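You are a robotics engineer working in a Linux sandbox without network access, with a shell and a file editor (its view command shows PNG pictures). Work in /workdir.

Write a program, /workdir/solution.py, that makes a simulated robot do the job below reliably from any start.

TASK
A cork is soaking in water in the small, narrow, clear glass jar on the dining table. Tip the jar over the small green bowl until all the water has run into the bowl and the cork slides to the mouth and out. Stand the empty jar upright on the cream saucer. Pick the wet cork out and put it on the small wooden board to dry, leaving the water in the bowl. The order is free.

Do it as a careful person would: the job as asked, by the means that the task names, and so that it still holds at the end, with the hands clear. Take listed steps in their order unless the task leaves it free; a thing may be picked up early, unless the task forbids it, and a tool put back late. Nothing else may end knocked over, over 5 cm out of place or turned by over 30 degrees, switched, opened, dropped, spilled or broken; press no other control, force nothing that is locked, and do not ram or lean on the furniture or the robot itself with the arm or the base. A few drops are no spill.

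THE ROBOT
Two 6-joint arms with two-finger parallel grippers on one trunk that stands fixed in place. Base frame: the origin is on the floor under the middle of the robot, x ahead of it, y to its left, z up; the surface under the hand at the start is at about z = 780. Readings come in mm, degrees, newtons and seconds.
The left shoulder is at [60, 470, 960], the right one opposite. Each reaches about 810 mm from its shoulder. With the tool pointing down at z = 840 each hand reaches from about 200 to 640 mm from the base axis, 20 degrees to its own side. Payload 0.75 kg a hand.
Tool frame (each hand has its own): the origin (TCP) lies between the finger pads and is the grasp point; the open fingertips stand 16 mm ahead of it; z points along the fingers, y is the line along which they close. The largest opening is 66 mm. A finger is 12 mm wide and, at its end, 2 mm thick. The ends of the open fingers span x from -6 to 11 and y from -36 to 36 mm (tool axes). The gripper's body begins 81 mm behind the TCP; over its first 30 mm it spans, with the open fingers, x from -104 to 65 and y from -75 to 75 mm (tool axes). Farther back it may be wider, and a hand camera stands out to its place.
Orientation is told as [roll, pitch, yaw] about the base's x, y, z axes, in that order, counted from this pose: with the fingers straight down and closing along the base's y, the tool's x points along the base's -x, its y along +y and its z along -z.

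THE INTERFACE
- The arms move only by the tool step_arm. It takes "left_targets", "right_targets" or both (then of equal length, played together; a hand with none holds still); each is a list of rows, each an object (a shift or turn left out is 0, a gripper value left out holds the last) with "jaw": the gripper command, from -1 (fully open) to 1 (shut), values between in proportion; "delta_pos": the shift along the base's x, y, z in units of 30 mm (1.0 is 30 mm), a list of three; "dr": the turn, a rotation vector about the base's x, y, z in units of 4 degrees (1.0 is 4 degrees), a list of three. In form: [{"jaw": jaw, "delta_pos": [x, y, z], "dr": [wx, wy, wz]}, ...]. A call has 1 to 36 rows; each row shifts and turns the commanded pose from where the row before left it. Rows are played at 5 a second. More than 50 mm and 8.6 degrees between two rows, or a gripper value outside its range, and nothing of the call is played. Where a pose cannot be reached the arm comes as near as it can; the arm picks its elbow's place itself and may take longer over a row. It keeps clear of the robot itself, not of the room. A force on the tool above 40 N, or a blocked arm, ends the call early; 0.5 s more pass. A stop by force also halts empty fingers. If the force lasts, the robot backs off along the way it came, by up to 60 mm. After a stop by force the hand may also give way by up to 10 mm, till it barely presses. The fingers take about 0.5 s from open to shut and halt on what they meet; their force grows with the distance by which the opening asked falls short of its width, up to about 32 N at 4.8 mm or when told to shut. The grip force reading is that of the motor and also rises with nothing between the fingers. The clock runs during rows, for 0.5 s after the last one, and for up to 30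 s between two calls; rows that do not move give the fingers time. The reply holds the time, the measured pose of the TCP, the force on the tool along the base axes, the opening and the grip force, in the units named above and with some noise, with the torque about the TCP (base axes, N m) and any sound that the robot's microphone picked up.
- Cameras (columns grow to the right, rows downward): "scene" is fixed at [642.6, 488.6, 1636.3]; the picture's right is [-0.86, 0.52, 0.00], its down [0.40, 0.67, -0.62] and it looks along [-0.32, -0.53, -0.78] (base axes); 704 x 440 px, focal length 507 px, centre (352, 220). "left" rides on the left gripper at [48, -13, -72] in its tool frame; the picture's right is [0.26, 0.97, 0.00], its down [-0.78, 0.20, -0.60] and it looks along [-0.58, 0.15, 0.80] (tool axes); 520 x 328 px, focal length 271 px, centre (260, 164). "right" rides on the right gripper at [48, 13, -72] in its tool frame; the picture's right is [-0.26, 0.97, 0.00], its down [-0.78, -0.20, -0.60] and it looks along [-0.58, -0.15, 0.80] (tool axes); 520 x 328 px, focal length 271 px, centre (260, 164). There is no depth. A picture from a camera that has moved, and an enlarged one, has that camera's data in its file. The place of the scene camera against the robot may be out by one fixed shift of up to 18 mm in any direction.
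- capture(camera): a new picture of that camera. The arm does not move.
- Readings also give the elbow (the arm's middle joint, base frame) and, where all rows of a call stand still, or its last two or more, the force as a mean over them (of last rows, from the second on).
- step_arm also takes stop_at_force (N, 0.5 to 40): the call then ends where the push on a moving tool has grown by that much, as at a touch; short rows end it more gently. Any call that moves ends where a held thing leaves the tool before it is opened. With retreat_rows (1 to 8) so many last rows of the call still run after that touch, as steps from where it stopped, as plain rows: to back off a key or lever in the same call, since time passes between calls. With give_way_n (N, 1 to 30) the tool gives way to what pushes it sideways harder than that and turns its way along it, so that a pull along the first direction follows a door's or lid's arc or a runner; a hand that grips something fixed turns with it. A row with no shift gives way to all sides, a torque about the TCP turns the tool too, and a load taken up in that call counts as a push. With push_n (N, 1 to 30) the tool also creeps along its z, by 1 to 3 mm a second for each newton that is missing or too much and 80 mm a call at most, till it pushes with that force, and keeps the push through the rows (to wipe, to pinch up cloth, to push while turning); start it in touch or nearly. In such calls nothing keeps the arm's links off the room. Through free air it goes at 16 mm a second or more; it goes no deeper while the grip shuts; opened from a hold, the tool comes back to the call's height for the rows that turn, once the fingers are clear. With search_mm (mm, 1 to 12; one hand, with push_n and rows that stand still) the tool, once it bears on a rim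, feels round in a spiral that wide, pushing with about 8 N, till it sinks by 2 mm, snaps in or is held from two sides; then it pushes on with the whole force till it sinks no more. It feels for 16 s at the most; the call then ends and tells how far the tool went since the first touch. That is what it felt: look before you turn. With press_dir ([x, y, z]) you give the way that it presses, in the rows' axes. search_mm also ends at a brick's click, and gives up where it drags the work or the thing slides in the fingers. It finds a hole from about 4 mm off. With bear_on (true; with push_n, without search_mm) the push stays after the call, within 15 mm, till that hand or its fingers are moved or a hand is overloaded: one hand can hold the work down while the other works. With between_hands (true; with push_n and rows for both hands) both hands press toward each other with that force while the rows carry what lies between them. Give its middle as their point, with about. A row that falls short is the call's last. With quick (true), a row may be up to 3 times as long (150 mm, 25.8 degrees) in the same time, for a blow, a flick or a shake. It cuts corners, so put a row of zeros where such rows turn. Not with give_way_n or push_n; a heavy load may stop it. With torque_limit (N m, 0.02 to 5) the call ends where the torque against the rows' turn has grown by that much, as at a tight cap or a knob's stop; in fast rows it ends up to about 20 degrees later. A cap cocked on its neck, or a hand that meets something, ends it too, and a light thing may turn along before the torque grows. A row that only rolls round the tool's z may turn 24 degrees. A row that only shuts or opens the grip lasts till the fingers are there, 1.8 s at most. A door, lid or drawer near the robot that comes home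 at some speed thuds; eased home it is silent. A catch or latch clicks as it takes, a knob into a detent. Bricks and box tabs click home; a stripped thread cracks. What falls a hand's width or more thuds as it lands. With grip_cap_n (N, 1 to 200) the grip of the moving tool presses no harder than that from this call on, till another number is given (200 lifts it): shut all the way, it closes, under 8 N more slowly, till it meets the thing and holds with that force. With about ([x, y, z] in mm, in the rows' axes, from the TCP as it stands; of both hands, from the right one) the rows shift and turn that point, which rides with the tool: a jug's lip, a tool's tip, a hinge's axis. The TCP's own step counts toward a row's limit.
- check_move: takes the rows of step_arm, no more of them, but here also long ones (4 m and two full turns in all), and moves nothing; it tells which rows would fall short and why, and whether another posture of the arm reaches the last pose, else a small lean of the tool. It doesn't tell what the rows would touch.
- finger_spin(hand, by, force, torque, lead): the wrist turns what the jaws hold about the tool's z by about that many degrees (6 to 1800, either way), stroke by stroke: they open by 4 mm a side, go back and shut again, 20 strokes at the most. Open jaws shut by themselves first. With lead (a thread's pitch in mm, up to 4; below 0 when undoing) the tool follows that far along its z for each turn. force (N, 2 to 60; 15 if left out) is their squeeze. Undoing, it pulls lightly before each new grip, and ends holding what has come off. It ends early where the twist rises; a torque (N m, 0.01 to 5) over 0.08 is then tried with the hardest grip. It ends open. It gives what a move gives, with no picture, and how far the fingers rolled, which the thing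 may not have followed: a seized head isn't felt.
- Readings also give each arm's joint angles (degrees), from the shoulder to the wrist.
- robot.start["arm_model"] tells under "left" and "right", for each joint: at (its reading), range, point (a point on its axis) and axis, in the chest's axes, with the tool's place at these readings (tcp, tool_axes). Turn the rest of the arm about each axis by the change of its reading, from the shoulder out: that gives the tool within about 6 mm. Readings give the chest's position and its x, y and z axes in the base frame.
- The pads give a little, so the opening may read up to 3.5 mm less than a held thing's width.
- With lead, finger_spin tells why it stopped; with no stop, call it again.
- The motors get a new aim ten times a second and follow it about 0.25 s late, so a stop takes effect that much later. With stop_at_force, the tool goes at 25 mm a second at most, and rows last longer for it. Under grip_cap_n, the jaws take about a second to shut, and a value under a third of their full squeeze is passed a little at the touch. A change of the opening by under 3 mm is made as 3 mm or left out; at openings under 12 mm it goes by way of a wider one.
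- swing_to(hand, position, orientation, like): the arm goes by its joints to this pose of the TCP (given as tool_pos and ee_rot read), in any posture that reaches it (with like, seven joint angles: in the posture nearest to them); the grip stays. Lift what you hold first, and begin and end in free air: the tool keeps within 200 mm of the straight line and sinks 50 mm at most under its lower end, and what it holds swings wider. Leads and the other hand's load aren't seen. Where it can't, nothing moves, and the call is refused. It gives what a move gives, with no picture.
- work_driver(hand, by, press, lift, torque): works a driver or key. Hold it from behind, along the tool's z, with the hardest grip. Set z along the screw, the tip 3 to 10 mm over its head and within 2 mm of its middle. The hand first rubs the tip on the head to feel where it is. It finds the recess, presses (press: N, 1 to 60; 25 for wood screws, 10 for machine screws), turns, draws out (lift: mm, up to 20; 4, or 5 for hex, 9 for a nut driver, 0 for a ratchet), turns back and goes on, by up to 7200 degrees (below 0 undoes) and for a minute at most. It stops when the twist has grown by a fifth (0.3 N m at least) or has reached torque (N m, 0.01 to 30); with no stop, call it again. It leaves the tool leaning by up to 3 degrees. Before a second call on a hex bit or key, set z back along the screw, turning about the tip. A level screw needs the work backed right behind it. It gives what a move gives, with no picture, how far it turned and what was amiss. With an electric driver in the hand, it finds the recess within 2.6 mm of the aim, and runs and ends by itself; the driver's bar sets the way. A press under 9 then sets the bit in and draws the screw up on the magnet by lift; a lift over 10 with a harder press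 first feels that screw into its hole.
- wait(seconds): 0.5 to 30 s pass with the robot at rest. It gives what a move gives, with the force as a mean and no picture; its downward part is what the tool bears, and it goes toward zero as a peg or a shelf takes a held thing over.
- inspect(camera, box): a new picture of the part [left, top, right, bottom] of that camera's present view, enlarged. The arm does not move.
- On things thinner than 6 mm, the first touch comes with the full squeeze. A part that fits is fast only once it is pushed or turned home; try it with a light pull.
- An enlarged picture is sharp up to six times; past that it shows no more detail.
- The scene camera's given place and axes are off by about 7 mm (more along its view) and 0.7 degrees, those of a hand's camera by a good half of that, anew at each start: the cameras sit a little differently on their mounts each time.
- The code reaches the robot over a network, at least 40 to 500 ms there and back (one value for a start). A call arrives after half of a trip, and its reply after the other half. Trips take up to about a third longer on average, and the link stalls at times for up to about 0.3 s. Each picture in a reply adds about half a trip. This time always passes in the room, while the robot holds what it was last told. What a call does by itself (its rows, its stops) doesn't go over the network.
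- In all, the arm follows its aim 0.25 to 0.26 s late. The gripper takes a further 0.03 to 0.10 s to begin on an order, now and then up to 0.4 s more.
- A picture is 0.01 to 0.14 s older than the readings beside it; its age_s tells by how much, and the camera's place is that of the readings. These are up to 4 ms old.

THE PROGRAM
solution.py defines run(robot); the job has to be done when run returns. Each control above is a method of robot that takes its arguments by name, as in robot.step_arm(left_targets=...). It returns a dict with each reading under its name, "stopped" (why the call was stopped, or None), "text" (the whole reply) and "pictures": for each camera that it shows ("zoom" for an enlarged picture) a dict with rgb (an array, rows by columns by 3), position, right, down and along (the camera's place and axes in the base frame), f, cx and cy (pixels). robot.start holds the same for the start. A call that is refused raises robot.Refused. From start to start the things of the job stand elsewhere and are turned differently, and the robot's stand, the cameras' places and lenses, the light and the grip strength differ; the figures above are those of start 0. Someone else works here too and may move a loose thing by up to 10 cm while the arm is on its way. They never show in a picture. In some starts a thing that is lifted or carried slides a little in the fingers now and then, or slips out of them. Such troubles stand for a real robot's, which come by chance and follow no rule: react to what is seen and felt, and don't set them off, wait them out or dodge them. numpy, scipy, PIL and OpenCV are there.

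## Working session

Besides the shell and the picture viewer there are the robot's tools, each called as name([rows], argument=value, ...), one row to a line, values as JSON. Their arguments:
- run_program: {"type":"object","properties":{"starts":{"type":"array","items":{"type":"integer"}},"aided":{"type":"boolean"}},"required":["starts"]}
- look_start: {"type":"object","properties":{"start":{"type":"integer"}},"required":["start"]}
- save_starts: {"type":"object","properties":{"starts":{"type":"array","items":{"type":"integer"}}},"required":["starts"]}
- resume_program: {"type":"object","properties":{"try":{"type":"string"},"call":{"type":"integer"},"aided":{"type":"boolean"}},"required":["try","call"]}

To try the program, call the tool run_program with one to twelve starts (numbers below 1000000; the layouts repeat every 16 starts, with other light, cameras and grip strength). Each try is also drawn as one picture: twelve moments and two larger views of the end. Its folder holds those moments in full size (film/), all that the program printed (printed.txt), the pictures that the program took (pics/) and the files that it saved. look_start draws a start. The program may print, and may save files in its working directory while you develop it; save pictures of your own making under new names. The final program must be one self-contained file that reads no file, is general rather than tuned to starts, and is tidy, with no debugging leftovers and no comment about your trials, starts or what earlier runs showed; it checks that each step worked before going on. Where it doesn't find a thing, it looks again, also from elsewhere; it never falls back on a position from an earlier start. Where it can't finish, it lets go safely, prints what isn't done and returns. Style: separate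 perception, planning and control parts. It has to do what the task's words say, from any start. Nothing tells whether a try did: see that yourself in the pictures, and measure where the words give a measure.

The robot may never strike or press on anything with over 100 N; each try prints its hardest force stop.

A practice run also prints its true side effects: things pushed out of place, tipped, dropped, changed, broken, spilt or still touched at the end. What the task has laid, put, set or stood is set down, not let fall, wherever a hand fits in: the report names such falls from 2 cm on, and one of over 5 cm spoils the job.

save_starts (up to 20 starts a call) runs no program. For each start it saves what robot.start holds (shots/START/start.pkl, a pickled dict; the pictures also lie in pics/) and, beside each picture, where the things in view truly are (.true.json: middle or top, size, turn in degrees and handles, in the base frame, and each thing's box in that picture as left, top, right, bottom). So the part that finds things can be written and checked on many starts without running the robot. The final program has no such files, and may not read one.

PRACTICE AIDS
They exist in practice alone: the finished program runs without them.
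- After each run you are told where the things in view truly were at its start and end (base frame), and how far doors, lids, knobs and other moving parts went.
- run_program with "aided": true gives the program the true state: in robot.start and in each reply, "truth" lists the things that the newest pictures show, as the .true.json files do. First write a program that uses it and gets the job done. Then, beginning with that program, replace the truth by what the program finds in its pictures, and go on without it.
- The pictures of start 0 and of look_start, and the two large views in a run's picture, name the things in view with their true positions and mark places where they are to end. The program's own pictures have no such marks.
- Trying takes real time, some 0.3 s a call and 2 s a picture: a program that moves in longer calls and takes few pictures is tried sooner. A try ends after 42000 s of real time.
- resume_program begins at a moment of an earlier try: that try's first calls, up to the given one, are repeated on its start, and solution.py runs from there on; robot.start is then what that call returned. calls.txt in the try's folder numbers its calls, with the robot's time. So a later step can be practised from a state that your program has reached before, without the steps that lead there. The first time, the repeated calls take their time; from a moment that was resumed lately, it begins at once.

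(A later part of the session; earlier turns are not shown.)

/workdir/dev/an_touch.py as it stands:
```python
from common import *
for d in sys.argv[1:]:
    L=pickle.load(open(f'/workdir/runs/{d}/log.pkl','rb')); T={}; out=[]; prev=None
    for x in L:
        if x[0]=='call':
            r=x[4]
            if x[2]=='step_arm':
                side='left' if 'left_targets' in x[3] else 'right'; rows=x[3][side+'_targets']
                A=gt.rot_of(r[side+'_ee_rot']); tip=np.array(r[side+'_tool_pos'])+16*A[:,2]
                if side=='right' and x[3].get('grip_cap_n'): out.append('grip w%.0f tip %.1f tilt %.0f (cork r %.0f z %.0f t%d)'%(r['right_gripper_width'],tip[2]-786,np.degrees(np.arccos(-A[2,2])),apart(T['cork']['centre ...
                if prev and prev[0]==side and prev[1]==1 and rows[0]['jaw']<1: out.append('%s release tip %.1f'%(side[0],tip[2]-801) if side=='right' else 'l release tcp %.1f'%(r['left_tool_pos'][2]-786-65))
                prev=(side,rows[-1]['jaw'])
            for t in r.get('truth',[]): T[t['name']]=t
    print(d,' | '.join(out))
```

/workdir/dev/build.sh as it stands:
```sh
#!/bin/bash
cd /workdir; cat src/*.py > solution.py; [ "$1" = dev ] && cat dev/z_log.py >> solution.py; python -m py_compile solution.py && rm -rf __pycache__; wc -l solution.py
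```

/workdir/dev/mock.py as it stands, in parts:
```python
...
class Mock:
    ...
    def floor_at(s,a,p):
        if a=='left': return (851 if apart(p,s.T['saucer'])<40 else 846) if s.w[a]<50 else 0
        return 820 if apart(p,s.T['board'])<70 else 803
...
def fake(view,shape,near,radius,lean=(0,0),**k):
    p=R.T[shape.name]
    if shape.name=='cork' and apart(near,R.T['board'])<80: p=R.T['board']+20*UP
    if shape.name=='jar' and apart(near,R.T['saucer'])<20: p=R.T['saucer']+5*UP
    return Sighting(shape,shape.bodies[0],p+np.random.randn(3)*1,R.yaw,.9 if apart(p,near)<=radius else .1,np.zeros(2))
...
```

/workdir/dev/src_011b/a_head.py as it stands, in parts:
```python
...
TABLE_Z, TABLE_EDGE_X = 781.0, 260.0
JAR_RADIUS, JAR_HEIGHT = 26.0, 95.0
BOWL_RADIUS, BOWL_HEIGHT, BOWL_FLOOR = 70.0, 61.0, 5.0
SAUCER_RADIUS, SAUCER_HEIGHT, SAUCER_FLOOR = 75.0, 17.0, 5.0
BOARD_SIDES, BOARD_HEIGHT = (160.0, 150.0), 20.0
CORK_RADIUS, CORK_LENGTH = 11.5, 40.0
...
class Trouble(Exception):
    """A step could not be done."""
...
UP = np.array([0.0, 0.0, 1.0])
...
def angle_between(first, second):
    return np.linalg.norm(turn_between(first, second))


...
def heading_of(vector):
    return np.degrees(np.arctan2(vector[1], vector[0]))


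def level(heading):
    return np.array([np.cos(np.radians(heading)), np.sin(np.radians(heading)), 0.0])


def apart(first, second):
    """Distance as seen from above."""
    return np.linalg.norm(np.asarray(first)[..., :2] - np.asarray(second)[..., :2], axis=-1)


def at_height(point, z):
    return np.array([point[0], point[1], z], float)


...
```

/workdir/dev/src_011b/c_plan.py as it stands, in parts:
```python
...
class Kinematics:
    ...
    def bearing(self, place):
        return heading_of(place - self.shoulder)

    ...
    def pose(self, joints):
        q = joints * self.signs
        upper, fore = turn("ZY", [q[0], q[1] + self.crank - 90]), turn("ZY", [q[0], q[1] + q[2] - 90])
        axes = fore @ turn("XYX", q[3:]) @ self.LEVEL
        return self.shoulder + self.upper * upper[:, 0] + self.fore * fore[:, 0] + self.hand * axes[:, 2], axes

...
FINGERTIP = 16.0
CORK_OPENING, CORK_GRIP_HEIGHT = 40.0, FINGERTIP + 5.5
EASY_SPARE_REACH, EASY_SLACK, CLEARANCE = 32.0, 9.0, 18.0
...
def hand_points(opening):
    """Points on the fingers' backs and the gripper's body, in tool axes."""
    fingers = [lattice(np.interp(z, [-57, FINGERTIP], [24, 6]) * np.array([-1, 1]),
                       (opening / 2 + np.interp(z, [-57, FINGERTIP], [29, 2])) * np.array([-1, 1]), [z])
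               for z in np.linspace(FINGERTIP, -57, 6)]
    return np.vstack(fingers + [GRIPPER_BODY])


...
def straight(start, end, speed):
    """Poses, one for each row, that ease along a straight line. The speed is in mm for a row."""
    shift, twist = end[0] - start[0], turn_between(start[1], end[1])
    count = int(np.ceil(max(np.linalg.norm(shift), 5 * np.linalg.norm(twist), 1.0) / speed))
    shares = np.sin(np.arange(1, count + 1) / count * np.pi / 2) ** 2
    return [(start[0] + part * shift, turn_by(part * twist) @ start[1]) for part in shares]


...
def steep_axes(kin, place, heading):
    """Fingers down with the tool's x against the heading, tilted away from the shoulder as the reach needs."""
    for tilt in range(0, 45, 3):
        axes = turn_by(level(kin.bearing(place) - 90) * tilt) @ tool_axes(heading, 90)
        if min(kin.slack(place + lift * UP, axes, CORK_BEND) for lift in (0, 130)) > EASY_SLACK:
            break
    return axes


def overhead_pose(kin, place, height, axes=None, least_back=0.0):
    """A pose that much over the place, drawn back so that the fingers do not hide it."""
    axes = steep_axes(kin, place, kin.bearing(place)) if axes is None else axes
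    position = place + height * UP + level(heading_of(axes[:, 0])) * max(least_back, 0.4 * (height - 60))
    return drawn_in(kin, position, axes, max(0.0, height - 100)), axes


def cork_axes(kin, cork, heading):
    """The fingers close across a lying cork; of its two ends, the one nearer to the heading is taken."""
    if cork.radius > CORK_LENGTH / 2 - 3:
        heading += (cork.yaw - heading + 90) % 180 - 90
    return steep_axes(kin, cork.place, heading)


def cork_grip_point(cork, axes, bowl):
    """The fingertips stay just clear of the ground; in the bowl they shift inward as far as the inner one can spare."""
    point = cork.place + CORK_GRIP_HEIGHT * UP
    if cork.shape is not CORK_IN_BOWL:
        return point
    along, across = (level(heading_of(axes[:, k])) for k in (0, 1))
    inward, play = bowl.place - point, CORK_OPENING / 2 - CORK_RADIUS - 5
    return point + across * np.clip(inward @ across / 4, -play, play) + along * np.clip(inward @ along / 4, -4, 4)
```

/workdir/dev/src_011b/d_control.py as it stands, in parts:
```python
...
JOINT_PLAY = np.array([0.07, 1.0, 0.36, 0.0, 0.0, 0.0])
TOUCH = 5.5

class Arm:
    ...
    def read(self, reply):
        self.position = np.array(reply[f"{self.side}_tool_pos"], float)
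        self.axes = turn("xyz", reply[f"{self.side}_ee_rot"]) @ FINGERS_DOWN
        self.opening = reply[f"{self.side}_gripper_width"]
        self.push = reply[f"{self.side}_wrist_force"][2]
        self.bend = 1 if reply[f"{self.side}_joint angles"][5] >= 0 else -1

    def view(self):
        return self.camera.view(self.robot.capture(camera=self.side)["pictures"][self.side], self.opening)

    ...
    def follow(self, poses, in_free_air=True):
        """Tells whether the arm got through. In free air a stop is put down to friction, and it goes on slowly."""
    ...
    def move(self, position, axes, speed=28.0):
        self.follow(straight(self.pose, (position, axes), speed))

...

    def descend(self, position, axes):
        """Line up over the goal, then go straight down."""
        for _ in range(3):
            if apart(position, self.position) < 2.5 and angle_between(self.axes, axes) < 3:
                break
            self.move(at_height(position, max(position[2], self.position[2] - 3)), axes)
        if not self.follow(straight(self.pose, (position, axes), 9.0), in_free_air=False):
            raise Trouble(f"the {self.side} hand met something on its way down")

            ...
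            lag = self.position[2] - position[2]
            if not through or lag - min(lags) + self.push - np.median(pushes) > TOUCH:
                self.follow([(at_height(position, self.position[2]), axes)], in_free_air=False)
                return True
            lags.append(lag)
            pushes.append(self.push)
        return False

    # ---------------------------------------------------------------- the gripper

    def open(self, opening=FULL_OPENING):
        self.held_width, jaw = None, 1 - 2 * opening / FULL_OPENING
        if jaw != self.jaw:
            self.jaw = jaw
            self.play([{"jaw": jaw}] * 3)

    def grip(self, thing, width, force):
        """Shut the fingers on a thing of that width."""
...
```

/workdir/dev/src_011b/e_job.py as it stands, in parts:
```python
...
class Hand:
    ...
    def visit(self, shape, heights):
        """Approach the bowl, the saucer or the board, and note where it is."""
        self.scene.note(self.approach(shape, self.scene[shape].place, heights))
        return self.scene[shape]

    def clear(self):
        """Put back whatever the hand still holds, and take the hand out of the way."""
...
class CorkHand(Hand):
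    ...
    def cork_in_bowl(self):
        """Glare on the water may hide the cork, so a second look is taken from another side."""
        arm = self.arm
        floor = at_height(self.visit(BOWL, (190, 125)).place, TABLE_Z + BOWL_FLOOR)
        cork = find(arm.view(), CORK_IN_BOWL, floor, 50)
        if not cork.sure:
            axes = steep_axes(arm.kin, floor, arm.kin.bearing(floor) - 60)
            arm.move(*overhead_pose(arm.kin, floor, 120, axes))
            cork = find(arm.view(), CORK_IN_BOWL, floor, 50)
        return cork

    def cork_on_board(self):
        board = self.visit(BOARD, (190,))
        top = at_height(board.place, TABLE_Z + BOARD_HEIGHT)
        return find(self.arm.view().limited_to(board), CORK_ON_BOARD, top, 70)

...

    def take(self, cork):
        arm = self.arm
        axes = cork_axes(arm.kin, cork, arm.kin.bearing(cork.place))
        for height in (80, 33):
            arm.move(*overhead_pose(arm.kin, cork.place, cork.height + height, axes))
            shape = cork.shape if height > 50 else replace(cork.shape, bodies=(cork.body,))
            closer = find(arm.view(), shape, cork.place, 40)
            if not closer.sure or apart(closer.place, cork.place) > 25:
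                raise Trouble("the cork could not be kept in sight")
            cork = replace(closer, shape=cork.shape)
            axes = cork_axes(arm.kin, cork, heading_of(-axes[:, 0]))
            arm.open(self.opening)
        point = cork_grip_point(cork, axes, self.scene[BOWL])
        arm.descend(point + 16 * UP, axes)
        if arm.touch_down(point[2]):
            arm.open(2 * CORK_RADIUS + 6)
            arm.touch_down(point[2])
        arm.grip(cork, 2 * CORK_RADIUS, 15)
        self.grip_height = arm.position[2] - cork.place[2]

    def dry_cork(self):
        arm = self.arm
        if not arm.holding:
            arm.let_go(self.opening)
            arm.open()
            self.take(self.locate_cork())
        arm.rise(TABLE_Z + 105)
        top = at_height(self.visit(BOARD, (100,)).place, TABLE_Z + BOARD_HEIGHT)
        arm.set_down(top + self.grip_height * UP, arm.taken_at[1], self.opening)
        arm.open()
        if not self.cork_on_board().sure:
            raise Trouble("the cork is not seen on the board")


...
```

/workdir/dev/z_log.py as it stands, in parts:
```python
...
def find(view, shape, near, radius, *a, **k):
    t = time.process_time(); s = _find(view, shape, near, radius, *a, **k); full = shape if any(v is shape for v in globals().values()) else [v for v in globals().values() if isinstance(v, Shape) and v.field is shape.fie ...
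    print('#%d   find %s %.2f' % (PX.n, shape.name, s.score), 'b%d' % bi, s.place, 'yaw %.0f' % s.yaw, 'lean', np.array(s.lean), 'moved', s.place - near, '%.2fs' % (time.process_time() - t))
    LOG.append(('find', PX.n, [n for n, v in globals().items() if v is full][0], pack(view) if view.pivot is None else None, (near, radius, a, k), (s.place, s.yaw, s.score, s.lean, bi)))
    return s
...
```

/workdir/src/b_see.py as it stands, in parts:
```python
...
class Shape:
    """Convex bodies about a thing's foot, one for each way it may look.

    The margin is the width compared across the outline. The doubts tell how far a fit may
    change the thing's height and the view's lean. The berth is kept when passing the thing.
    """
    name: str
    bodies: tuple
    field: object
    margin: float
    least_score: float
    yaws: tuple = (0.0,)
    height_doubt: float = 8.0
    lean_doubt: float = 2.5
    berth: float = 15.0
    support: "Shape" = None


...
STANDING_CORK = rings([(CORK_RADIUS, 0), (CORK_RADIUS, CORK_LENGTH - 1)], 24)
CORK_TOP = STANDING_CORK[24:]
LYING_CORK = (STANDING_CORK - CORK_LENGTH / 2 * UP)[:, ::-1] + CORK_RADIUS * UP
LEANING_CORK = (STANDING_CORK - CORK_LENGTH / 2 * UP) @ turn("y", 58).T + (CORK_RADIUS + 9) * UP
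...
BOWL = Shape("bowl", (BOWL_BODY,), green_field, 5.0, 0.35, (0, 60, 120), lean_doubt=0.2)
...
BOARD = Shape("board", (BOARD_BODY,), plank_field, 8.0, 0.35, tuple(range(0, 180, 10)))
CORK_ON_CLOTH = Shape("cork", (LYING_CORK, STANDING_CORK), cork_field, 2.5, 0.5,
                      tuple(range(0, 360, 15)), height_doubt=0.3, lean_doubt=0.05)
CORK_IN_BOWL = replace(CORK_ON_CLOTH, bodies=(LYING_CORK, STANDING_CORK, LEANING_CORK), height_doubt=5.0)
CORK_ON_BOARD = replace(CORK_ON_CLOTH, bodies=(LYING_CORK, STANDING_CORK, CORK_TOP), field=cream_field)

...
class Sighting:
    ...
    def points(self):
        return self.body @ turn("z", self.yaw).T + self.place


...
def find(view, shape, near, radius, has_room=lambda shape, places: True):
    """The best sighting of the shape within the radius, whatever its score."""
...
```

```bash
cd /workdir; ls runs/011_start201/pics | head; grep -n "find cork\|find bowl\|true cork\|mount r\|Trouble\|jaw" runs/005_start24/printed.txt | cut -c1-200 | sed -n 8,60p; cd dev; python an_touch.py $(cd ../runs; ls -d 005* 010* 011*)
```

```text
000_left.json
000_left.png
000_right.json
000_right.png
000_scene.json
000_scene.png
006_left.json
006_left.png
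008_left.json
008_left.png
27:      true cork [529. -72. 908.] tilt 38 yaw -106.0
29:#14   find bowl 0.73 b0 [547.1 -91.8 785.7] yaw 44 lean [-0.  0.] moved [1.5 0.5 1.1] 0.12s
32:      true cork [ 497. -124.  907.] tilt 78 yaw -58.0
34:#17   find bowl 0.14 b0 [553.5 -92.5 788.3] yaw 134 lean [-0.  0.] moved [ 6.4 -0.7  2.6] 0.12s
36:      true cork [ 515. -153.  884.] tilt 88 yaw -24.0
39:      true cork [568. -92. 797.] tilt 90 yaw -5.0
57:#30 jaw 65.9 0.1 [463.1, 228.2, 856.7]
64:      mount right [-2.4 -0.3  7.5] 0.65
65:#37   find bowl 0.75 b0 [549.9 -89.4 774.9] yaw 12 lean [ 0. -0.] moved [ 2.8  2.4 -6.1] 0.14s
67:      mount right [-2.3 -0.3  7.2] 0.69
68:#39   find bowl 0.81 b0 [558.1 -87.3 770.8] yaw 64 lean [0. 0.] moved [ 8.1  2.1 -4.1] 0.11s
69:#40   find cork 0.69 b0 [572.1 -88.9 775.8] yaw 85 lean [ 0. -0.] moved [14.  -1.6 -0. ] 0.30s
71:#42   find cork 0.92 b0 [569.3 -87.8 776. ] yaw 85 lean [-0.  0.] moved [-2.8  1.1  0.2] 0.35s
72:#43 jaw 40.0 0.2 [572.4, -106.2, 875.5]
74:#45   find cork 0.61 b0 [570.2 -86.7 776. ] yaw 85 lean [-0. -0.] moved [ 1.   1.1 -0. ] 0.33s
79:      true cork [570. -95. 796.] tilt 90 yaw -7.0
80:#49 jaw 21.5 14.2 [569.4, -85.5, 807.8]
81:      true cork [572. -94. 887.] tilt 91 yaw -8.0
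83:      true cork [ 454. -367.  930.] tilt 91 yaw -7.0
86:      true cork [ 539. -277.  890.] tilt 90 yaw -7.0
89:      true cork [ 541. -286.  920.] tilt 90 yaw -8.0
92:      true cork [ 542. -287.  930.] tilt 90 yaw -7.0
94:      true cork [ 539. -307.  969.] tilt 91 yaw -9.0
98:      true cork [ 453. -385.  975.] tilt 91 yaw -8.0
101:      true cork [ 486. -307.  890.] tilt 90 yaw -7.0
104:      true cork [ 550. -277.  919.] tilt 90 yaw -7.0
107:      true cork [ 549. -276.  928.] tilt 90 yaw -7.0
109:      true cork [ 550. -298.  970.] tilt 90 yaw -8.0
113:      true cork [ 452. -386.  974.] tilt 91 yaw -8.0
116:      true cork [ 469. -319.  890.] tilt 91 yaw -7.0
119:      true cork [ 470. -324.  920.] tilt 90 yaw -7.0
122:      true cork [ 470. -325.  930.] tilt 90 yaw -7.0
124:      true cork [ 470. -345.  971.] tilt 90 yaw -8.0
127:      true cork [ 469. -318.  898.] tilt 91 yaw -8.0
130:Trouble: the board could not be kept in sight.
131:      true cork [ 456. -365.  921.] tilt 90 yaw -8.0
134:      true cork [ 456. -365.  929.] tilt 90 yaw -7.0
136:      true cork [ 455. -382.  971.] tilt 90 yaw -8.0
139:      true cork [ 481. -314.  894.] tilt 90 yaw -7.0
142:      true cork [ 540. -286.  918.] tilt 90 yaw -8.0
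145:      true cork [ 541. -285.  929.] tilt 90 yaw -8.0
147:      true cork [ 538. -306.  971.] tilt 90 yaw -8.0
151:      true cork [ 453. -384.  974.] tilt 90 yaw -8.0
154:      true cork [ 481. -312.  895.] tilt 90 yaw -7.0
157:      true cork [ 551. -276.  917.] tilt 90 yaw -7.0
160:      true cork [ 550. -276.  927.] tilt 90 yaw -7.0
162:      true cork [ 547. -296.  970.] tilt 90 yaw -8.0
166:      true cork [ 453. -385.  975.] tilt 90 yaw -8.0
169:      true cork [ 490. -308.  896.] tilt 90 yaw -7.0
172:      true cork [ 548. -277.  918.] tilt 90 yaw -7.0
175:      true cork [ 548. -277.  929.] tilt 90 yaw -8.0
177:      true cork [ 545. -295.  969.] tilt 90 yaw -8.0
180:      true cork [ 590. -238.  897.] tilt 90 yaw -8.0
005_start16 l release tcp 17.0 | grip w22 tip -3.1 tilt 1 (cork r 12 z 799 t98) | r release tip -0.3
005_start18 l release tcp -3.0 | grip w22 tip 8.8 tilt 6 (cork r 12 z 798 t88) | r release tip 6.6
005_start19 l release tcp 103.8 | l release tcp 94.4 | l release tcp 93.3 | l release tcp 4.6 | grip w21 tip 1.2 tilt 0 (cork r 12 z 797 t90) | r release tip 0.7
005_start21 l release tcp 19.6 | grip w21 tip 20.0 tilt 0 (cork r 16 z 805 t180) | r release tip 15.4
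005_start23 l release tcp -4.4 | grip w20 tip -1.5 tilt 1 (cork r 4 z 798 t90) | r release tip 0.6
005_start24 l release tcp 5.7 | grip w22 tip 7.2 tilt 24 (cork r 11 z 796 t90) | r release tip 35.2
005_start25 l release tcp 20.5
005_start27 l release tcp -6.6 | grip w22 tip 5.8 tilt 18 (cork r 15 z 798 t90) | r release tip 4.7
005_start28 l release tcp -4.1 | grip w20 tip -1.8 tilt 16 (cork r 23 z 803 t113) | r release tip -0.4
005_start29 l release tcp 7.8 | grip w22 tip 2.9 tilt 0 (cork r 12 z 798 t90) | r release tip 1.6
005_start30 l release tcp 112.0
005_start31 l release tcp 4.0 | grip w22 tip -0.8 tilt 0 (cork r 3 z 797 t90) | r release tip 1.0
010_start17 l release tcp -3.1 | grip w21 tip 12.7 tilt 6 (cork r 19 z 797 t90) | r release tip 10.2
010_start18 l release tcp -1.7 | grip w22 tip 9.2 tilt 6 (cork r 15 z 798 t90) | r release tip 6.0
010_start19 l release tcp 2.2 | l release tcp -7.7 | grip w21 tip 13.5 tilt 0 (cork r 10 z 798 t90) | r release tip 6.8
010_start20 l release tcp -5.5 | grip w22 tip 7.6 tilt 0 (cork r 12 z 797 t90) | r release tip 1.3
010_start22 l release tcp 0.0 | l release tcp 0.1 | l release tcp 16.5 | grip w0 tip -4.6 tilt 9 (cork r 18 z 805 t180) | r release tip -19.2
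010_start23 l release tcp 0.1 | grip w22 tip 4.8 tilt 0 (cork r 10 z 797 t91) | r release tip 6.2
010_start24 l release tcp 6.0 | l release tcp -0.5 | l release tcp 1.2 | l release tcp 0.4 | grip w22 tip 8.9 tilt 15 (cork r 17 z 805 t180) | r release tip 9.9
010_start25 l release tcp -8.0 | grip w22 tip 14.9 tilt 21 (cork r 7 z 797 t90) | r release tip 15.2
010_start26 l release tcp -3.3 | grip w21 tip -1.3 tilt 0 (cork r 13 z 797 t91) | r release tip 1.3
010_start28 l release tcp 1.3 | grip w22 tip -1.3 tilt 6 (cork r 8 z 797 t90) | r release tip 1.5
010_start29 l release tcp 7.6 | grip w22 tip 4.4 tilt 0 (cork r 12 z 797 t90) | r release tip 2.3
010_start30 l release tcp 3.7 | grip w22 tip 4.0 tilt 0 (cork r 11 z 798 t90) | r release tip 4.3
011_start200 l release tcp 6.7
011_start201 l release tcp 5.4
011_start202 l release tcp -0.8
011_start203 l release tcp 0.7 | grip w22 tip 2.8 tilt 15 (cork r 6 z 796 t90) | r release tip 5.0
011_start204 l release tcp 4.4
011_start205 l release tcp 4.4
011_start206 l release tcp 9.4 | grip w22 tip 5.6 tilt 0 (cork r 16 z 805 t180) | r release tip 6.8
011_start207 l release tcp 2.7 | grip w24 tip 4.9 tilt 0 (cork r 19 z 801 t76) | r release tip 5.9
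011_start208 l release tcp -6.2 | grip w0 tip 20.0 tilt 1 (cork r 9 z 797 t90) | r release tip 4.9 | grip w22 tip 5.4 tilt 0 (cork r 9 z 797 t90) | r release tip 3.2
011_start209 l release tcp 3.0
011_start210 l release tcp 1.9
011_start211 l release tcp 2.0 | grip w21 tip 3.8 tilt 3 (cork r 8 z 799 t90) | r release tip 3.9
```

```bash
cd /workdir; python - <<'E'
def sub(f,a,b):
    s=open(f).read(); assert s.count(a)==1,(f,a,s.count(a)); open(f,'w').write(s.replace(a,b))
f='src/a_head.py'
sub(f,'BOWL_RADIUS, BOWL_HEIGHT, BOWL_FLOOR = 70.0, 61.0, 5.0','BOWL_RADIUS, BOWL_HEIGHT, BOWL_FLOOR, BOWL_FLOOR_RADIUS = 70.0, 61.0, 5.0, 31.0')
f='src/c_plan.py'
sub(f,'CORK_OPENING, CORK_GRIP_HEIGHT = 40.0, FINGERTIP + 5.5','CORK_OPENING, SNUG_OPENING = 40.0, 29.0')
sub(f,'for lift in (0, 130))','for lift in (20, 110))')
sub(f,'''    """A pose that much over the place, drawn back so that the fingers do not hide it."""
    axes = steep_axes(kin, place, kin.bearing(place)) if axes is None else axes
    position = place + height * UP + level(heading_of(axes[:, 0])) * max(least_back, 0.4 * (height - 60))
''','''    """A pose that much higher than the place and pointing at it, drawn back so that the fingers do not hide it."""
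    axes = steep_axes(kin, place, kin.bearing(place)) if axes is None else axes
    back = level(heading_of(axes[:, 0])) * max(least_back, 0.4 * (height - 60))
    position = place + height * axes[:, 2] / axes[2, 2] + back
''')
s=open(f).read(); i=s.index('def cork_grip_point')
s=s[:i]+'''def cork_grip_point(cork, axes, ground_z, bowl):
    """The hand points at the cork's middle and goes as deep as keeps the fingertips clear.

    In the bowl it shifts inward as far as the inner finger can spare, and minds the wall's slope.
    """
    point = cork.points().mean(0)
    if cork.shape is CORK_IN_BOWL:
        for k, play in ((0, 4.0), (1, CORK_OPENING / 2 - CORK_RADIUS - 5)):
            way = level(heading_of(axes[:, k]))
            point = point + way * np.clip((bowl.place - point) @ way / 4, -play, play)
    for depth in np.arange(10.0, -40.0, -0.5):
        tips = point + depth * axes[:, 2] + hand_points(SNUG_OPENING)[:4] @ axes.T
        wall = np.maximum(apart(tips, bowl.place) - BOWL_FLOOR_RADIUS, 0) * (cork.shape is CORK_IN_BOWL)
        if tips[:, 2].mean() > ground_z + 5 and (tips[:, 2] - wall).min() > ground_z + 1:
            break
    return point + depth * axes[:, 2]
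'''
open(f,'w').write(s)
f='src/d_control.py'
sub(f,'TOUCH = 5.5','SINKING_FRICTION, TOUCH, MOST_LAG = 6.0, 3.0, 14.0')
s=open(f).read(); i=s.index('    def descend'); j=s.index('    # ---------------------------------------------------------------- the gripper')
s=s[:i]+'''    def descend(self, position, axes, way=-UP):
        """Line up over the goal, then go straight down to it that way."""
        for _ in range(3):
            ahead = position - self.position
            if np.linalg.norm(np.cross(ahead, way)) < 2.5 and angle_between(self.axes, axes) < 3:
                break
            self.move(position - way * max(0.0, ahead @ way - 3), axes)
        if not self.follow(straight(self.pose, (position, axes), 9.0), in_free_air=False):
            raise Trouble(f"the {self.side} hand met something on its way down")

    def touch_down(self, lowest_z, way=-UP):
        """Tells whether the hand, sinking in short steps, met a push beyond its friction. If so, it eases off."""
        position, axes = self.goal
        pushes = [self.push]
        while self.position[2] > lowest_z + 1.5:
            step = way / -way[2] * min(4.0, self.position[2] - lowest_z)
            through = self.follow([(position + step / 2, axes), (position + step, axes)], in_free_air=False)
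            position = position + step
            lag, friction = self.position[2] - position[2], max(SINKING_FRICTION, np.median(pushes))
            if not through or lag > MOST_LAG or lag > 2 and self.push > friction + TOUCH:
                self.follow([(position + lag * way / way[2], axes)], in_free_air=False)
                return True
            pushes.append(self.push)
        return False

'''+s[j:]
open(f,'w').write(s)
f='src/e_job.py'
s=open(f).read(); i=s.index('    def take('); j=s.index('    def dry_cork')
s=s[:i]+'''    def take(self, cork):
        """Turn the hand to the cork and look twice more. Narrow the fingers around it before the last few mm."""
        arm, ground_z = self.arm, cork.ground_z
        axes = cork_axes(arm.kin, cork, arm.kin.bearing(cork.place))
        for height in (80, 33):
            foot = at_height(cork.place, ground_z)
            arm.move(*overhead_pose(arm.kin, foot, cork.height + height, axes))
            shape = cork.shape if height > 50 else replace(cork.shape, bodies=(cork.body,))
            closer = find(arm.view(), shape, foot, 40)
            if not closer.sure or apart(closer.place, cork.place) > 25:
                raise Trouble("the cork could not be kept in sight")
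            cork = replace(closer, shape=cork.shape)
            axes = cork_axes(arm.kin, cork, heading_of(-axes[:, 0]))
            arm.open(self.opening)
        point, way = cork_grip_point(cork, axes, self.scene[BOWL]), axes[:, 2]
        arm.descend(point - 20 * way, axes, way)
        arm.touch_down(point[2] + 8, way)
        arm.open(SNUG_OPENING)
        arm.touch_down(point[2], way)
        arm.grip(cork, 2 * CORK_RADIUS, 15)
        self.grip_height = arm.position[2] - ground_z

'''+s[j:]
open(f,'w').write(s)
E
cat dev/mock.py
```

```text
"""kinematic mock: friction joints, perception replaced by truth"""
from common import *
import S as M
class Mock:
    class Refused(Exception): pass
    def __init__(s,n):
        s.start=pickle.load(open(f'/workdir/shots/{n}/start.pkl','rb')); TT=json.load(open(f'/workdir/shots/{n}/pics/000_scene.true.json'))['things']
        T={t['name']:at_height(t['centre'],781) for t in TT}; s.T={k:T[v] for k,v in NAMES.items() if v in T}; s.T['cork']=s.T['bowl']+[8,5,5]; s.T['bread bowl']=s.T['jar']+[334,-94,0]; s.yaw=37.*n
        s.k={a:Kinematics(s.start,a) for a in('left','right')}; s.aim={a:(np.array(s.start[a+'_tool_pos']),gt.rot_of(s.start[a+'_ee_rot'])) for a in s.k}
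        s.q={a:s.k[a].joints(*s.aim[a],1) for a in s.k}; s.w={a:65.9 for a in s.k}; s.clock=0; s.calls=0; s.pics=0; s.floor={'left':-1e9,'right':-1e9}; s.poured=0; s.shares=[.5,0.]
    def reply(s):
        r={'stopped':None,'text':'','clock':s.clock}
        for a in s.k:
            p,R=s.k[a].pose(s.q[a]); fl=s.floor_at(a,p); p[2]=max(p[2],fl)
            r[a+'_tool_pos']=p; r[a+'_ee_rot']=Rotation.from_matrix(R@FINGERS_DOWN).as_euler('xyz',degrees=True); r[a+'_gripper_width']=s.w[a]; r[a+'_joint angles']=np.insert(s.q[a],2,0); r[a+'_grip_force']=0; r[a+'_wrist_force']=np.zeros(3)
        return r
    def floor_at(s,a,p):
        if a=='left': return (851 if apart(p,s.T['saucer'])<40 else 846) if s.w[a]<50 else 0
        return 820 if apart(p,s.T['board'])<70 else 803
    def step_arm(s,left_targets=None,right_targets=None,**k):
        a='left' if left_targets else 'right'; rows=left_targets or right_targets; assert 1<=len(rows)<=36; json.dumps(rows); s.calls+=1
        for r in rows:
            d=np.array(r.get('delta_pos',[0,0,0]))*30.; w=np.array(r.get('dr',[0,0,0]))*4.; assert np.linalg.norm(d)<=50 and np.linalg.norm(w)<=8.6 and -1<=r['jaw']<=1
            s.aim[a]=(s.aim[a][0]+d,turn_by(w)@s.aim[a][1]); qc=s.k[a].joints(*s.aim[a],np.sign(s.q[a][4]))+[0,1.3,.4,0,0,0]; h=np.array([.1,1.1,.4,.1,.1,.1]); s.q[a]=np.clip(s.q[a],qc-h,qc+h)
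            s.w[a]=(1-r['jaw'])*33 if r['jaw']<1 else 47 if a=='left' else 21; s.clock+=.2
        s.clock+=.7; return s.reply()
    def swing_to(s,hand,position,orientation,like):
        json.dumps([position,orientation,like]); s.aim[hand]=(np.array(position),gt.rot_of(orientation)); s.q[hand]=s.k[hand].joints(*s.aim[hand],np.sign(like[5]))+[0,1,0,0,0,0]; s.clock+=3.4; s.calls+=1; return s.reply()
    def wait(s,seconds): s.clock+=seconds; return s.reply()
    def capture(s,camera): s.pics+=1; s.clock+=.15; return {'pictures':{camera:s.start['pictures'][camera]},'text':'','stopped':None}
def fake(view,shape,near,radius,lean=(0,0),**k):
    p=R.T[shape.name]
    if shape.name=='cork' and apart(near,R.T['board'])<80: p=R.T['board']+20*UP
    if shape.name=='jar' and apart(near,R.T['saucer'])<20: p=R.T['saucer']+5*UP
    return Sighting(shape,shape.bodies[0],p+np.random.randn(3)*1,R.yaw,.9 if apart(p,near)<=radius else .1,np.zeros(2))
M.find=fake; M.share=lambda v,f,p:0.; M.mount_shift=lambda *a:np.zeros(3)
if len(sys.argv)>1:
    exec(open('/workdir/dev/z_log.py').read().replace("pickle.dump(LOG, open('log.pkl', 'wb')); open('log.txt', 'w').write","_print"),M.__dict__)
for n in ([int(sys.argv[1])] if len(sys.argv)>1 else range(16)):
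    R=Mock(n); M.print=M.print if len(sys.argv)>1 else lambda *a:None if a[0].startswith('Done') else print(*a); M.run(R); print(n,'clock %.0f calls %d pics %d'%(R.clock,R.calls,R.pics))
```

```bash
cd /workdir; python - <<'E'
def sub(f,a,b):
    s=open(f).read(); assert s.count(a)==1,(f,a,s.count(a)); open(f,'w').write(s.replace(a,b))
f='src/b_see.py'
sub(f,'''    berth: float = 15.0
''','''    berth: float = 15.0
    ground_z: float = TABLE_Z
''')
sub(f,'''CORK_IN_BOWL = replace(CORK_ON_CLOTH, bodies=(LYING_CORK, STANDING_CORK, LEANING_CORK), height_doubt=5.0)
CORK_ON_BOARD = replace(CORK_ON_CLOTH, bodies=(LYING_CORK, STANDING_CORK, CORK_TOP), field=cream_field)''','''CORK_IN_BOWL = replace(CORK_ON_CLOTH, bodies=(LYING_CORK, STANDING_CORK, LEANING_CORK), height_doubt=5.0,
                       ground_z=TABLE_Z + BOWL_FLOOR)
CORK_ON_BOARD = replace(CORK_ON_CLOTH, bodies=(LYING_CORK, STANDING_CORK, CORK_TOP), field=cream_field,
                        ground_z=TABLE_Z + BOARD_HEIGHT)''')
f='src/c_plan.py'
sub(f,'def cork_grip_point(cork, axes, ground_z, bowl):','def cork_grip_point(cork, axes, bowl):')
sub(f,'''    point = cork.points().mean(0)
    if cork.shape is CORK_IN_BOWL:
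        for k, play in ((0, 4.0), (1, CORK_OPENING / 2 - CORK_RADIUS - 5)):
            way = level(heading_of(axes[:, k]))
            point = point + way * np.clip((bowl.place - point) @ way / 4, -play, play)
    for depth in np.arange(10.0, -40.0, -0.5):
        tips = point + depth * axes[:, 2] + hand_points(SNUG_OPENING)[:4] @ axes.T
        wall = np.maximum(apart(tips, bowl.place) - BOWL_FLOOR_RADIUS, 0) * (cork.shape is CORK_IN_BOWL)
        if tips[:, 2].mean() > ground_z + 5 and (tips[:, 2] - wall).min() > ground_z + 1:
            break
    return point + depth * axes[:, 2]
''','''    point, in_bowl = cork.points().mean(0), cork.shape is CORK_IN_BOWL
    if in_bowl:
        for way in level(heading_of(axes[:, 0])), level(heading_of(axes[:, 1])):
            point = point + way * np.clip((bowl.place - point) @ way / 4, -3.5, 3.5)
    for depth in np.arange(15.0, -40.0, -0.5):
        tips = point + depth * axes[:, 2] + hand_points(SNUG_OPENING)[:4] @ axes.T
        heights = tips[:, 2] - cork.shape.ground_z
        wall = np.maximum(apart(tips, bowl.place) - BOWL_FLOOR_RADIUS, 0) * in_bowl
        if heights.mean() > 5 and (heights - wall).min() > 1:
            break
    return point + depth * axes[:, 2]
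''')
f='src/e_job.py'
sub(f,'arm, ground_z = self.arm, cork.ground_z','arm, ground_z = self.arm, cork.shape.ground_z')
sub(f,"at_height(self.visit(BOWL, (190, 125)).place, TABLE_Z + BOWL_FLOOR)","at_height(self.visit(BOWL, (190, 125)).place, CORK_IN_BOWL.ground_z)")
sub(f,'''        top = at_height(board.place, TABLE_Z + BOARD_HEIGHT)
''','''        top = at_height(board.place, CORK_ON_BOARD.ground_z)
''')
sub(f,"at_height(self.visit(BOARD, (100,)).place, TABLE_Z + BOARD_HEIGHT)","at_height(self.visit(BOARD, (100,)).place, CORK_ON_BOARD.ground_z)")
sub('dev/z_log.py','(near, radius, a, k)','(near, radius, (), {})')
sub('dev/mock.py',"p,R=s.k[a].pose(s.q[a]); fl=s.floor_at(a,p); p[2]=max(p[2],fl)","p,R=s.k[a].pose(s.q[a]); fl=s.floor_at(a,p); push=5+max(0,fl-p[2]); p[2]=max(p[2],fl)")
sub('dev/mock.py',"r[a+'_wrist_force']=np.zeros(3)","r[a+'_wrist_force']=[0,0,push]")
sub('dev/mock.py',"def fake(view,shape,near,radius,lean=(0,0),**k):","def fake(view,shape,near,radius,*a,**k):")
sub('dev/mock.py',"s.T['cork']=s.T['bowl']+[8,5,5]","s.T['cork']=s.T['bowl']+[12,22,5]")
E
cd dev; python mock.py; python mock.py 9 | tail -45
```

```text
0 clock 122 calls 64 pics 20
1 clock 119 calls 62 pics 20
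2 clock 122 calls 62 pics 20
3 clock 125 calls 63 pics 20
4 clock 125 calls 64 pics 20
5 clock 121 calls 63 pics 20
6 clock 120 calls 63 pics 20
7 clock 124 calls 64 pics 20
8 clock 127 calls 62 pics 20
9 clock 125 calls 62 pics 20
10 clock 120 calls 63 pics 20
11 clock 119 calls 61 pics 20
12 clock 122 calls 62 pics 20
13 clock 128 calls 64 pics 20
14 clock 121 calls 62 pics 20
15 clock 120 calls 63 pics 20
#45 r t=74.1 n=3 [456.5 -81.9 907.1] err [-0.7  0.7 -0. ] dq [ 0.1  0.   0.   0.  -0.  -0. ] way ++---- F [0, 0, 5] w 66.0
#46   find bowl 0.90 b0 [503.8 -35.  781.7] yaw 333 lean [0. 0.] moved [-0.3  0.3 -0.4] 0.00s
#47   find cork 0.90 b0 [516.6 -11.7 787.3] yaw 333 lean [0. 0.] moved [12.8 23.4  1.3] 0.00s
#48 r t=78.1 n=13 [464.5 -40.5 889. ] err [ 0.7 -0.7 -0. ] dq [-0.1 -0.   0.   0.  -0.  -0.2] way ++---+ F [0, 0, 5] w 66.0
#49   find cork 0.90 b0 [517.1 -11.1 785.4] yaw 333 lean [0. 0.] moved [ 0.5  0.5 -0.6] 0.00s
#50 jaw 40.0 0 [465.2 -41.2 889. ]
#51 r t=81.0 n=3 [497.  -31.3 842. ] err [-0.1  0.1  0. ] dq [ 0.1  0.  -0.  -0.2  0.   0.2] way -+-+-- F [0, 0, 5] w 40.0
#52   find cork 0.90 b0 [516.8 -12.3 785.3] yaw 333 lean [0. 0.] moved [-0.3 -1.2 -0.7] 0.00s
#53 r t=82.5 n=2 [504.  -26.2 827.1] err [-0. -0. -0.] dq [ 0. -0.  0. -0. -0.  0.] way -+-+-- F [0, 0, 5] w 40.0
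#54 r t=83.8 n=2 [505.4 -24.7 823.1] err [ 0. -0.  0.] dq [-0.  0.  0.  0. -0. -0.] way -+-+-- F [0, 0, 5] w 40.0
#55 r t=85.1 n=2 [506.9 -23.3 819.1] err [ 0. -0.  0.] dq [-0. -0.  0.  0. -0. -0.] way -+-+-- F [0, 0, 5] w 40.0
#56 r t=86.4 n=2 [507.5 -22.6 817.3] err [ 0. -0.  0.] dq [-0. -0.  0.  0. -0. -0.] way -+-+-- F [0, 0, 5] w 40.0
#57 jaw 29.0 0 [507.5 -22.6 817.3]
#58 r t=89.0 n=2 [509.  -21.2 813.3] err [ 0. -0.  0.] dq [-0. -0.  0.  0.  0. -0.] way -+-+-- F [0, 0, 5] w 29.0
#59 r t=90.3 n=2 [510.4 -19.8 809.3] err [ 0. -0.  0.] dq [-0. -0.  0.  0.  0. -0.] way -+-+-- F [0, 0, 5] w 29.0
#60 jaw 21 0 [510.4 -19.8 809.3]
#61 r t=93.5 n=5 [510.4 -19.8 886. ] err [ 0.2  0.3 -1.9] dq [ 0.   0.2  0.   0.  -0.2 -0. ] way ---++- F [0, 0, 5] w 21
#62 r t=98.2 n=18 [ 323.5 -233.2  881. ] err [-0.1 -0.   0.1] dq [-0.   0.  -0.1 -0.   0.2  0. ] way --++-- F [0, 0, 5] w 21
#63   find board 0.90 b0 [ 420.1 -228.9  781.7] yaw 333 lean [0. 0.] moved [-0.8  2.   0.7] 0.00s
#64 r t=100.0 n=4 [ 420.1 -228.9  878.1] err [0.4 0.1 1.3] dq [ 0.  -0.2  0.1 -0.  -0.2  0. ] way -+-++- F [0, 0, 5] w 21
#65 r t=101.9 n=5 [ 420.1 -228.9  842.3] err [-0.2  0.2  0.1] dq [-0.   0.  -0.1  0.   0.2 -0. ] way -+++-- F [0, 0, 5] w 21
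#66 r t=103.2 n=2 [ 420.1 -228.9  838.3] err [-0.2  0.2  0.1] dq [-0.   0.  -0.1  0.   0.2 -0. ] way -+++-- F [0, 0, 5] w 21
#67 r t=104.5 n=2 [ 420.1 -228.9  834.3] err [-0.2  0.2  0.1] dq [-0.  -0.  -0.1 -0.   0.2  0. ] way -+++-- F [0, 0, 5] w 21
#68 r t=105.8 n=2 [ 420.1 -228.9  830.3] err [-0.2  0.2  0.1] dq [-0.   0.  -0.1  0.   0.2 -0. ] way -+++-- F [0, 0, 5] w 21
#69 r t=107.1 n=2 [ 420.1 -228.9  826.3] err [-0.2  0.2  0.1] dq [-0.  -0.  -0.1 -0.   0.2  0. ] way -+++-- F [0, 0, 5] w 21
#70 r t=108.4 n=2 [ 420.1 -228.9  822.3] err [-0.2  0.2  0.1] dq [-0.   0.  -0.1  0.   0.2 -0. ] way -+++-- F [0, 0, 5] w 21
#71 r t=109.7 n=2 [ 420.1 -228.9  818.3] err [-0.2  0.2  1.7] dq [-0.  -0.2 -0.1 -0.4  0.5  0.4] way -+++-- F [0, 0, np.float64(6.5815503825465385)] w 21
#72 r t=111.0 n=2 [ 420.1 -228.9  814.3] err [-0.2  0.3  5.7] dq [-0.  -0.9 -0.2 -1.6  1.1  1.6] way -+++-- F [0, 0, np.float64(10.581484202857155)] w 21
#73 r t=112.1 n=1 [ 420.1 -228.9  820. ] err [-2.2 -1.1  0. ] dq [-0.  -0.2 -0.1 -1.5  1.1  1.6] way -+++-- F [0, 0, np.float64(11.810288769946737)] w 21
#74 jaw 40.0 0 [ 417.8 -230.1  820. ]
#75 r t=115.3 n=5 [ 404.  -244.3  875.4] err [ 0.1  0.4 -0.9] dq [-0.   0.2 -0.1  0.2  0.  -0.2] way --+-++ F [0, 0, 5] w 40.0
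#76 r t=117.2 n=5 [ 404.1 -243.9  951. ] err [-0.4 -0.2 -0.5] dq [-0.   0.   0.1 -0.  -0.   0. ] way ----++ F [0, 0, 5] w 40.0
#77 jaw 66.0 0 [ 403.7 -244.1  950.5]
#78 r t=122.0 n=12 [ 376.9 -257.9  971. ] err [ 0.2 -0.4  1.3] dq [-0.1 -0.2  0.  -0.  -0.   0.2] way ++--+- F [0, 0, 5] w 66.0
#79   find board 0.90 b0 [ 420.7 -231.7  781.3] yaw 333 lean [0. 0.] moved [ 0.7 -2.8  0.3] 0.00s
#80   find cork 0.90 b0 [ 421.3 -227.9  799.8] yaw 333 lean [0. 0.] moved [ 0.5  3.8 -1.2] 0.00s
#81 r t=123.6 n=2 [ 377.1 -258.2  991. ] err [ 0.1  0.1 -1.3] dq [ 0.   0.2 -0.   0.   0.   0. ] way +---+- F [0, 0, 5] w 66.0
#82 r t=125.7 n=6 [ 412.1 -395.1 1041. ] err [-0.1  0.4  0. ] dq [ 0.1 -0.   0.  -0.  -0.   0. ] way ----+- F [0, 0, 5] w 66.0
Done: pour the water and the cork into the bowl.
Done: stand the jar on the saucer.
Done: clear the left hand.
Done: put the cork on the board.
Done: clear the right hand.

9 clock 126 calls 62 pics 20
```

```bash
cd /workdir; cat runs/01[01]*/log.txt | grep "find board" | awk '{print $4}' | sort -n | uniq -c | tr '\n' ';'; echo; for s in bowl saucer jar; do echo $s; cat runs/01[01]*/log.txt | grep "find $s" | awk '{print $4}' | sort -n | uniq -c | tr -s ' ' | tr '\n' ';'; echo; done; grep -h "^#0   find board" runs/01[01]*/log.txt | awk '{print $4}' | sort -n | tr '\n' ' '; dev/build.sh dev
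```

```text
      1 0.12;      2 0.49;      1 0.54;      1 0.55;      1 0.56;      2 0.61;      3 0.62;      2 0.63;      4 0.64;      1 0.65;      1 0.67;      3 0.68;      1 0.69;      1 0.70;      3 0.71;      1 0.72;      1 0.73;      2 0.74;      2 0.75;      1 0.76;      4 0.77;      1 0.78;      1 0.79;      4 0.80;      1 0.81;      1 0.82;      5 0.83;      1 0.84;     10 0.85;      3 0.86;      3 0.87;      4 0.88;      1 0.90;      1 0.91;
bowl
 1 0.41; 1 0.46; 1 0.53; 1 0.57; 1 0.58; 1 0.59; 2 0.60; 2 0.61; 1 0.62; 3 0.63; 4 0.64; 1 0.65; 1 0.66; 3 0.67; 5 0.68; 1 0.69; 1 0.70; 4 0.71; 3 0.72; 3 0.73; 4 0.74; 1 0.75; 7 0.76; 9 0.77; 7 0.78; 4 0.79; 2 0.80; 11 0.81; 2 0.82; 5 0.83; 8 0.84; 3 0.85; 4 0.86; 2 0.88; 1 0.89; 3 0.90; 2 0.91; 1 0.94; 2 0.95; 2 0.96; 1 0.97; 2 0.98; 2 0.99; 3 1.00;
saucer
 2 0.52; 1 0.53; 2 0.58; 1 0.59; 2 0.60; 3 0.62; 3 0.63; 2 0.64; 4 0.65; 1 0.66; 1 0.67; 2 0.68; 2 0.69; 2 0.70; 1 0.71; 1 0.72; 2 0.73; 3 0.74; 1 0.75; 2 0.76; 1 0.77; 1 0.78; 2 0.79; 1 0.80; 2 0.81; 4 0.82; 3 0.83; 2 0.84; 2 0.85; 6 0.86; 1 0.87; 2 0.88; 4 0.89; 3 0.90; 2 0.91; 1 0.92; 6 0.93; 3 0.94; 1 0.95; 5 0.99; 30 1.00;
jar
 1 0.26; 1 0.28; 1 0.30; 1 0.33; 1 0.34; 1 0.36; 2 0.38; 2 0.39; 1 0.42; 1 0.43; 2 0.46; 1 0.48; 1 0.49; 2 0.50; 1 0.51; 3 0.52; 2 0.54; 1 0.55; 3 0.56; 1 0.60; 2 0.61; 3 0.62; 2 0.64; 1 0.65; 2 0.67; 4 0.69; 1 0.70; 2 0.71; 1 0.72; 1 0.73; 2 0.74; 1 0.75; 1 0.76; 1 0.78; 4 0.79; 3 0.81; 3 0.82; 3 0.83; 3 0.84; 8 0.85; 3 0.86; 3 0.87; 1 0.88; 7 0.89; 5 0.90; 4 0.91; 1 0.92; 6 0.93; 3 0.94; 2 0.95; 4 0.96; 4 0.97; 4 0.98; 4 0.99;
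0.49 0.49 0.54 0.55 0.56 0.61 0.61 0.62 0.62 0.62 0.63 0.64 0.64 0.71 0.71 0.71 0.74 0.75 0.76 0.77 0.78 0.79 0.80 0.80 1183 solution.py
```

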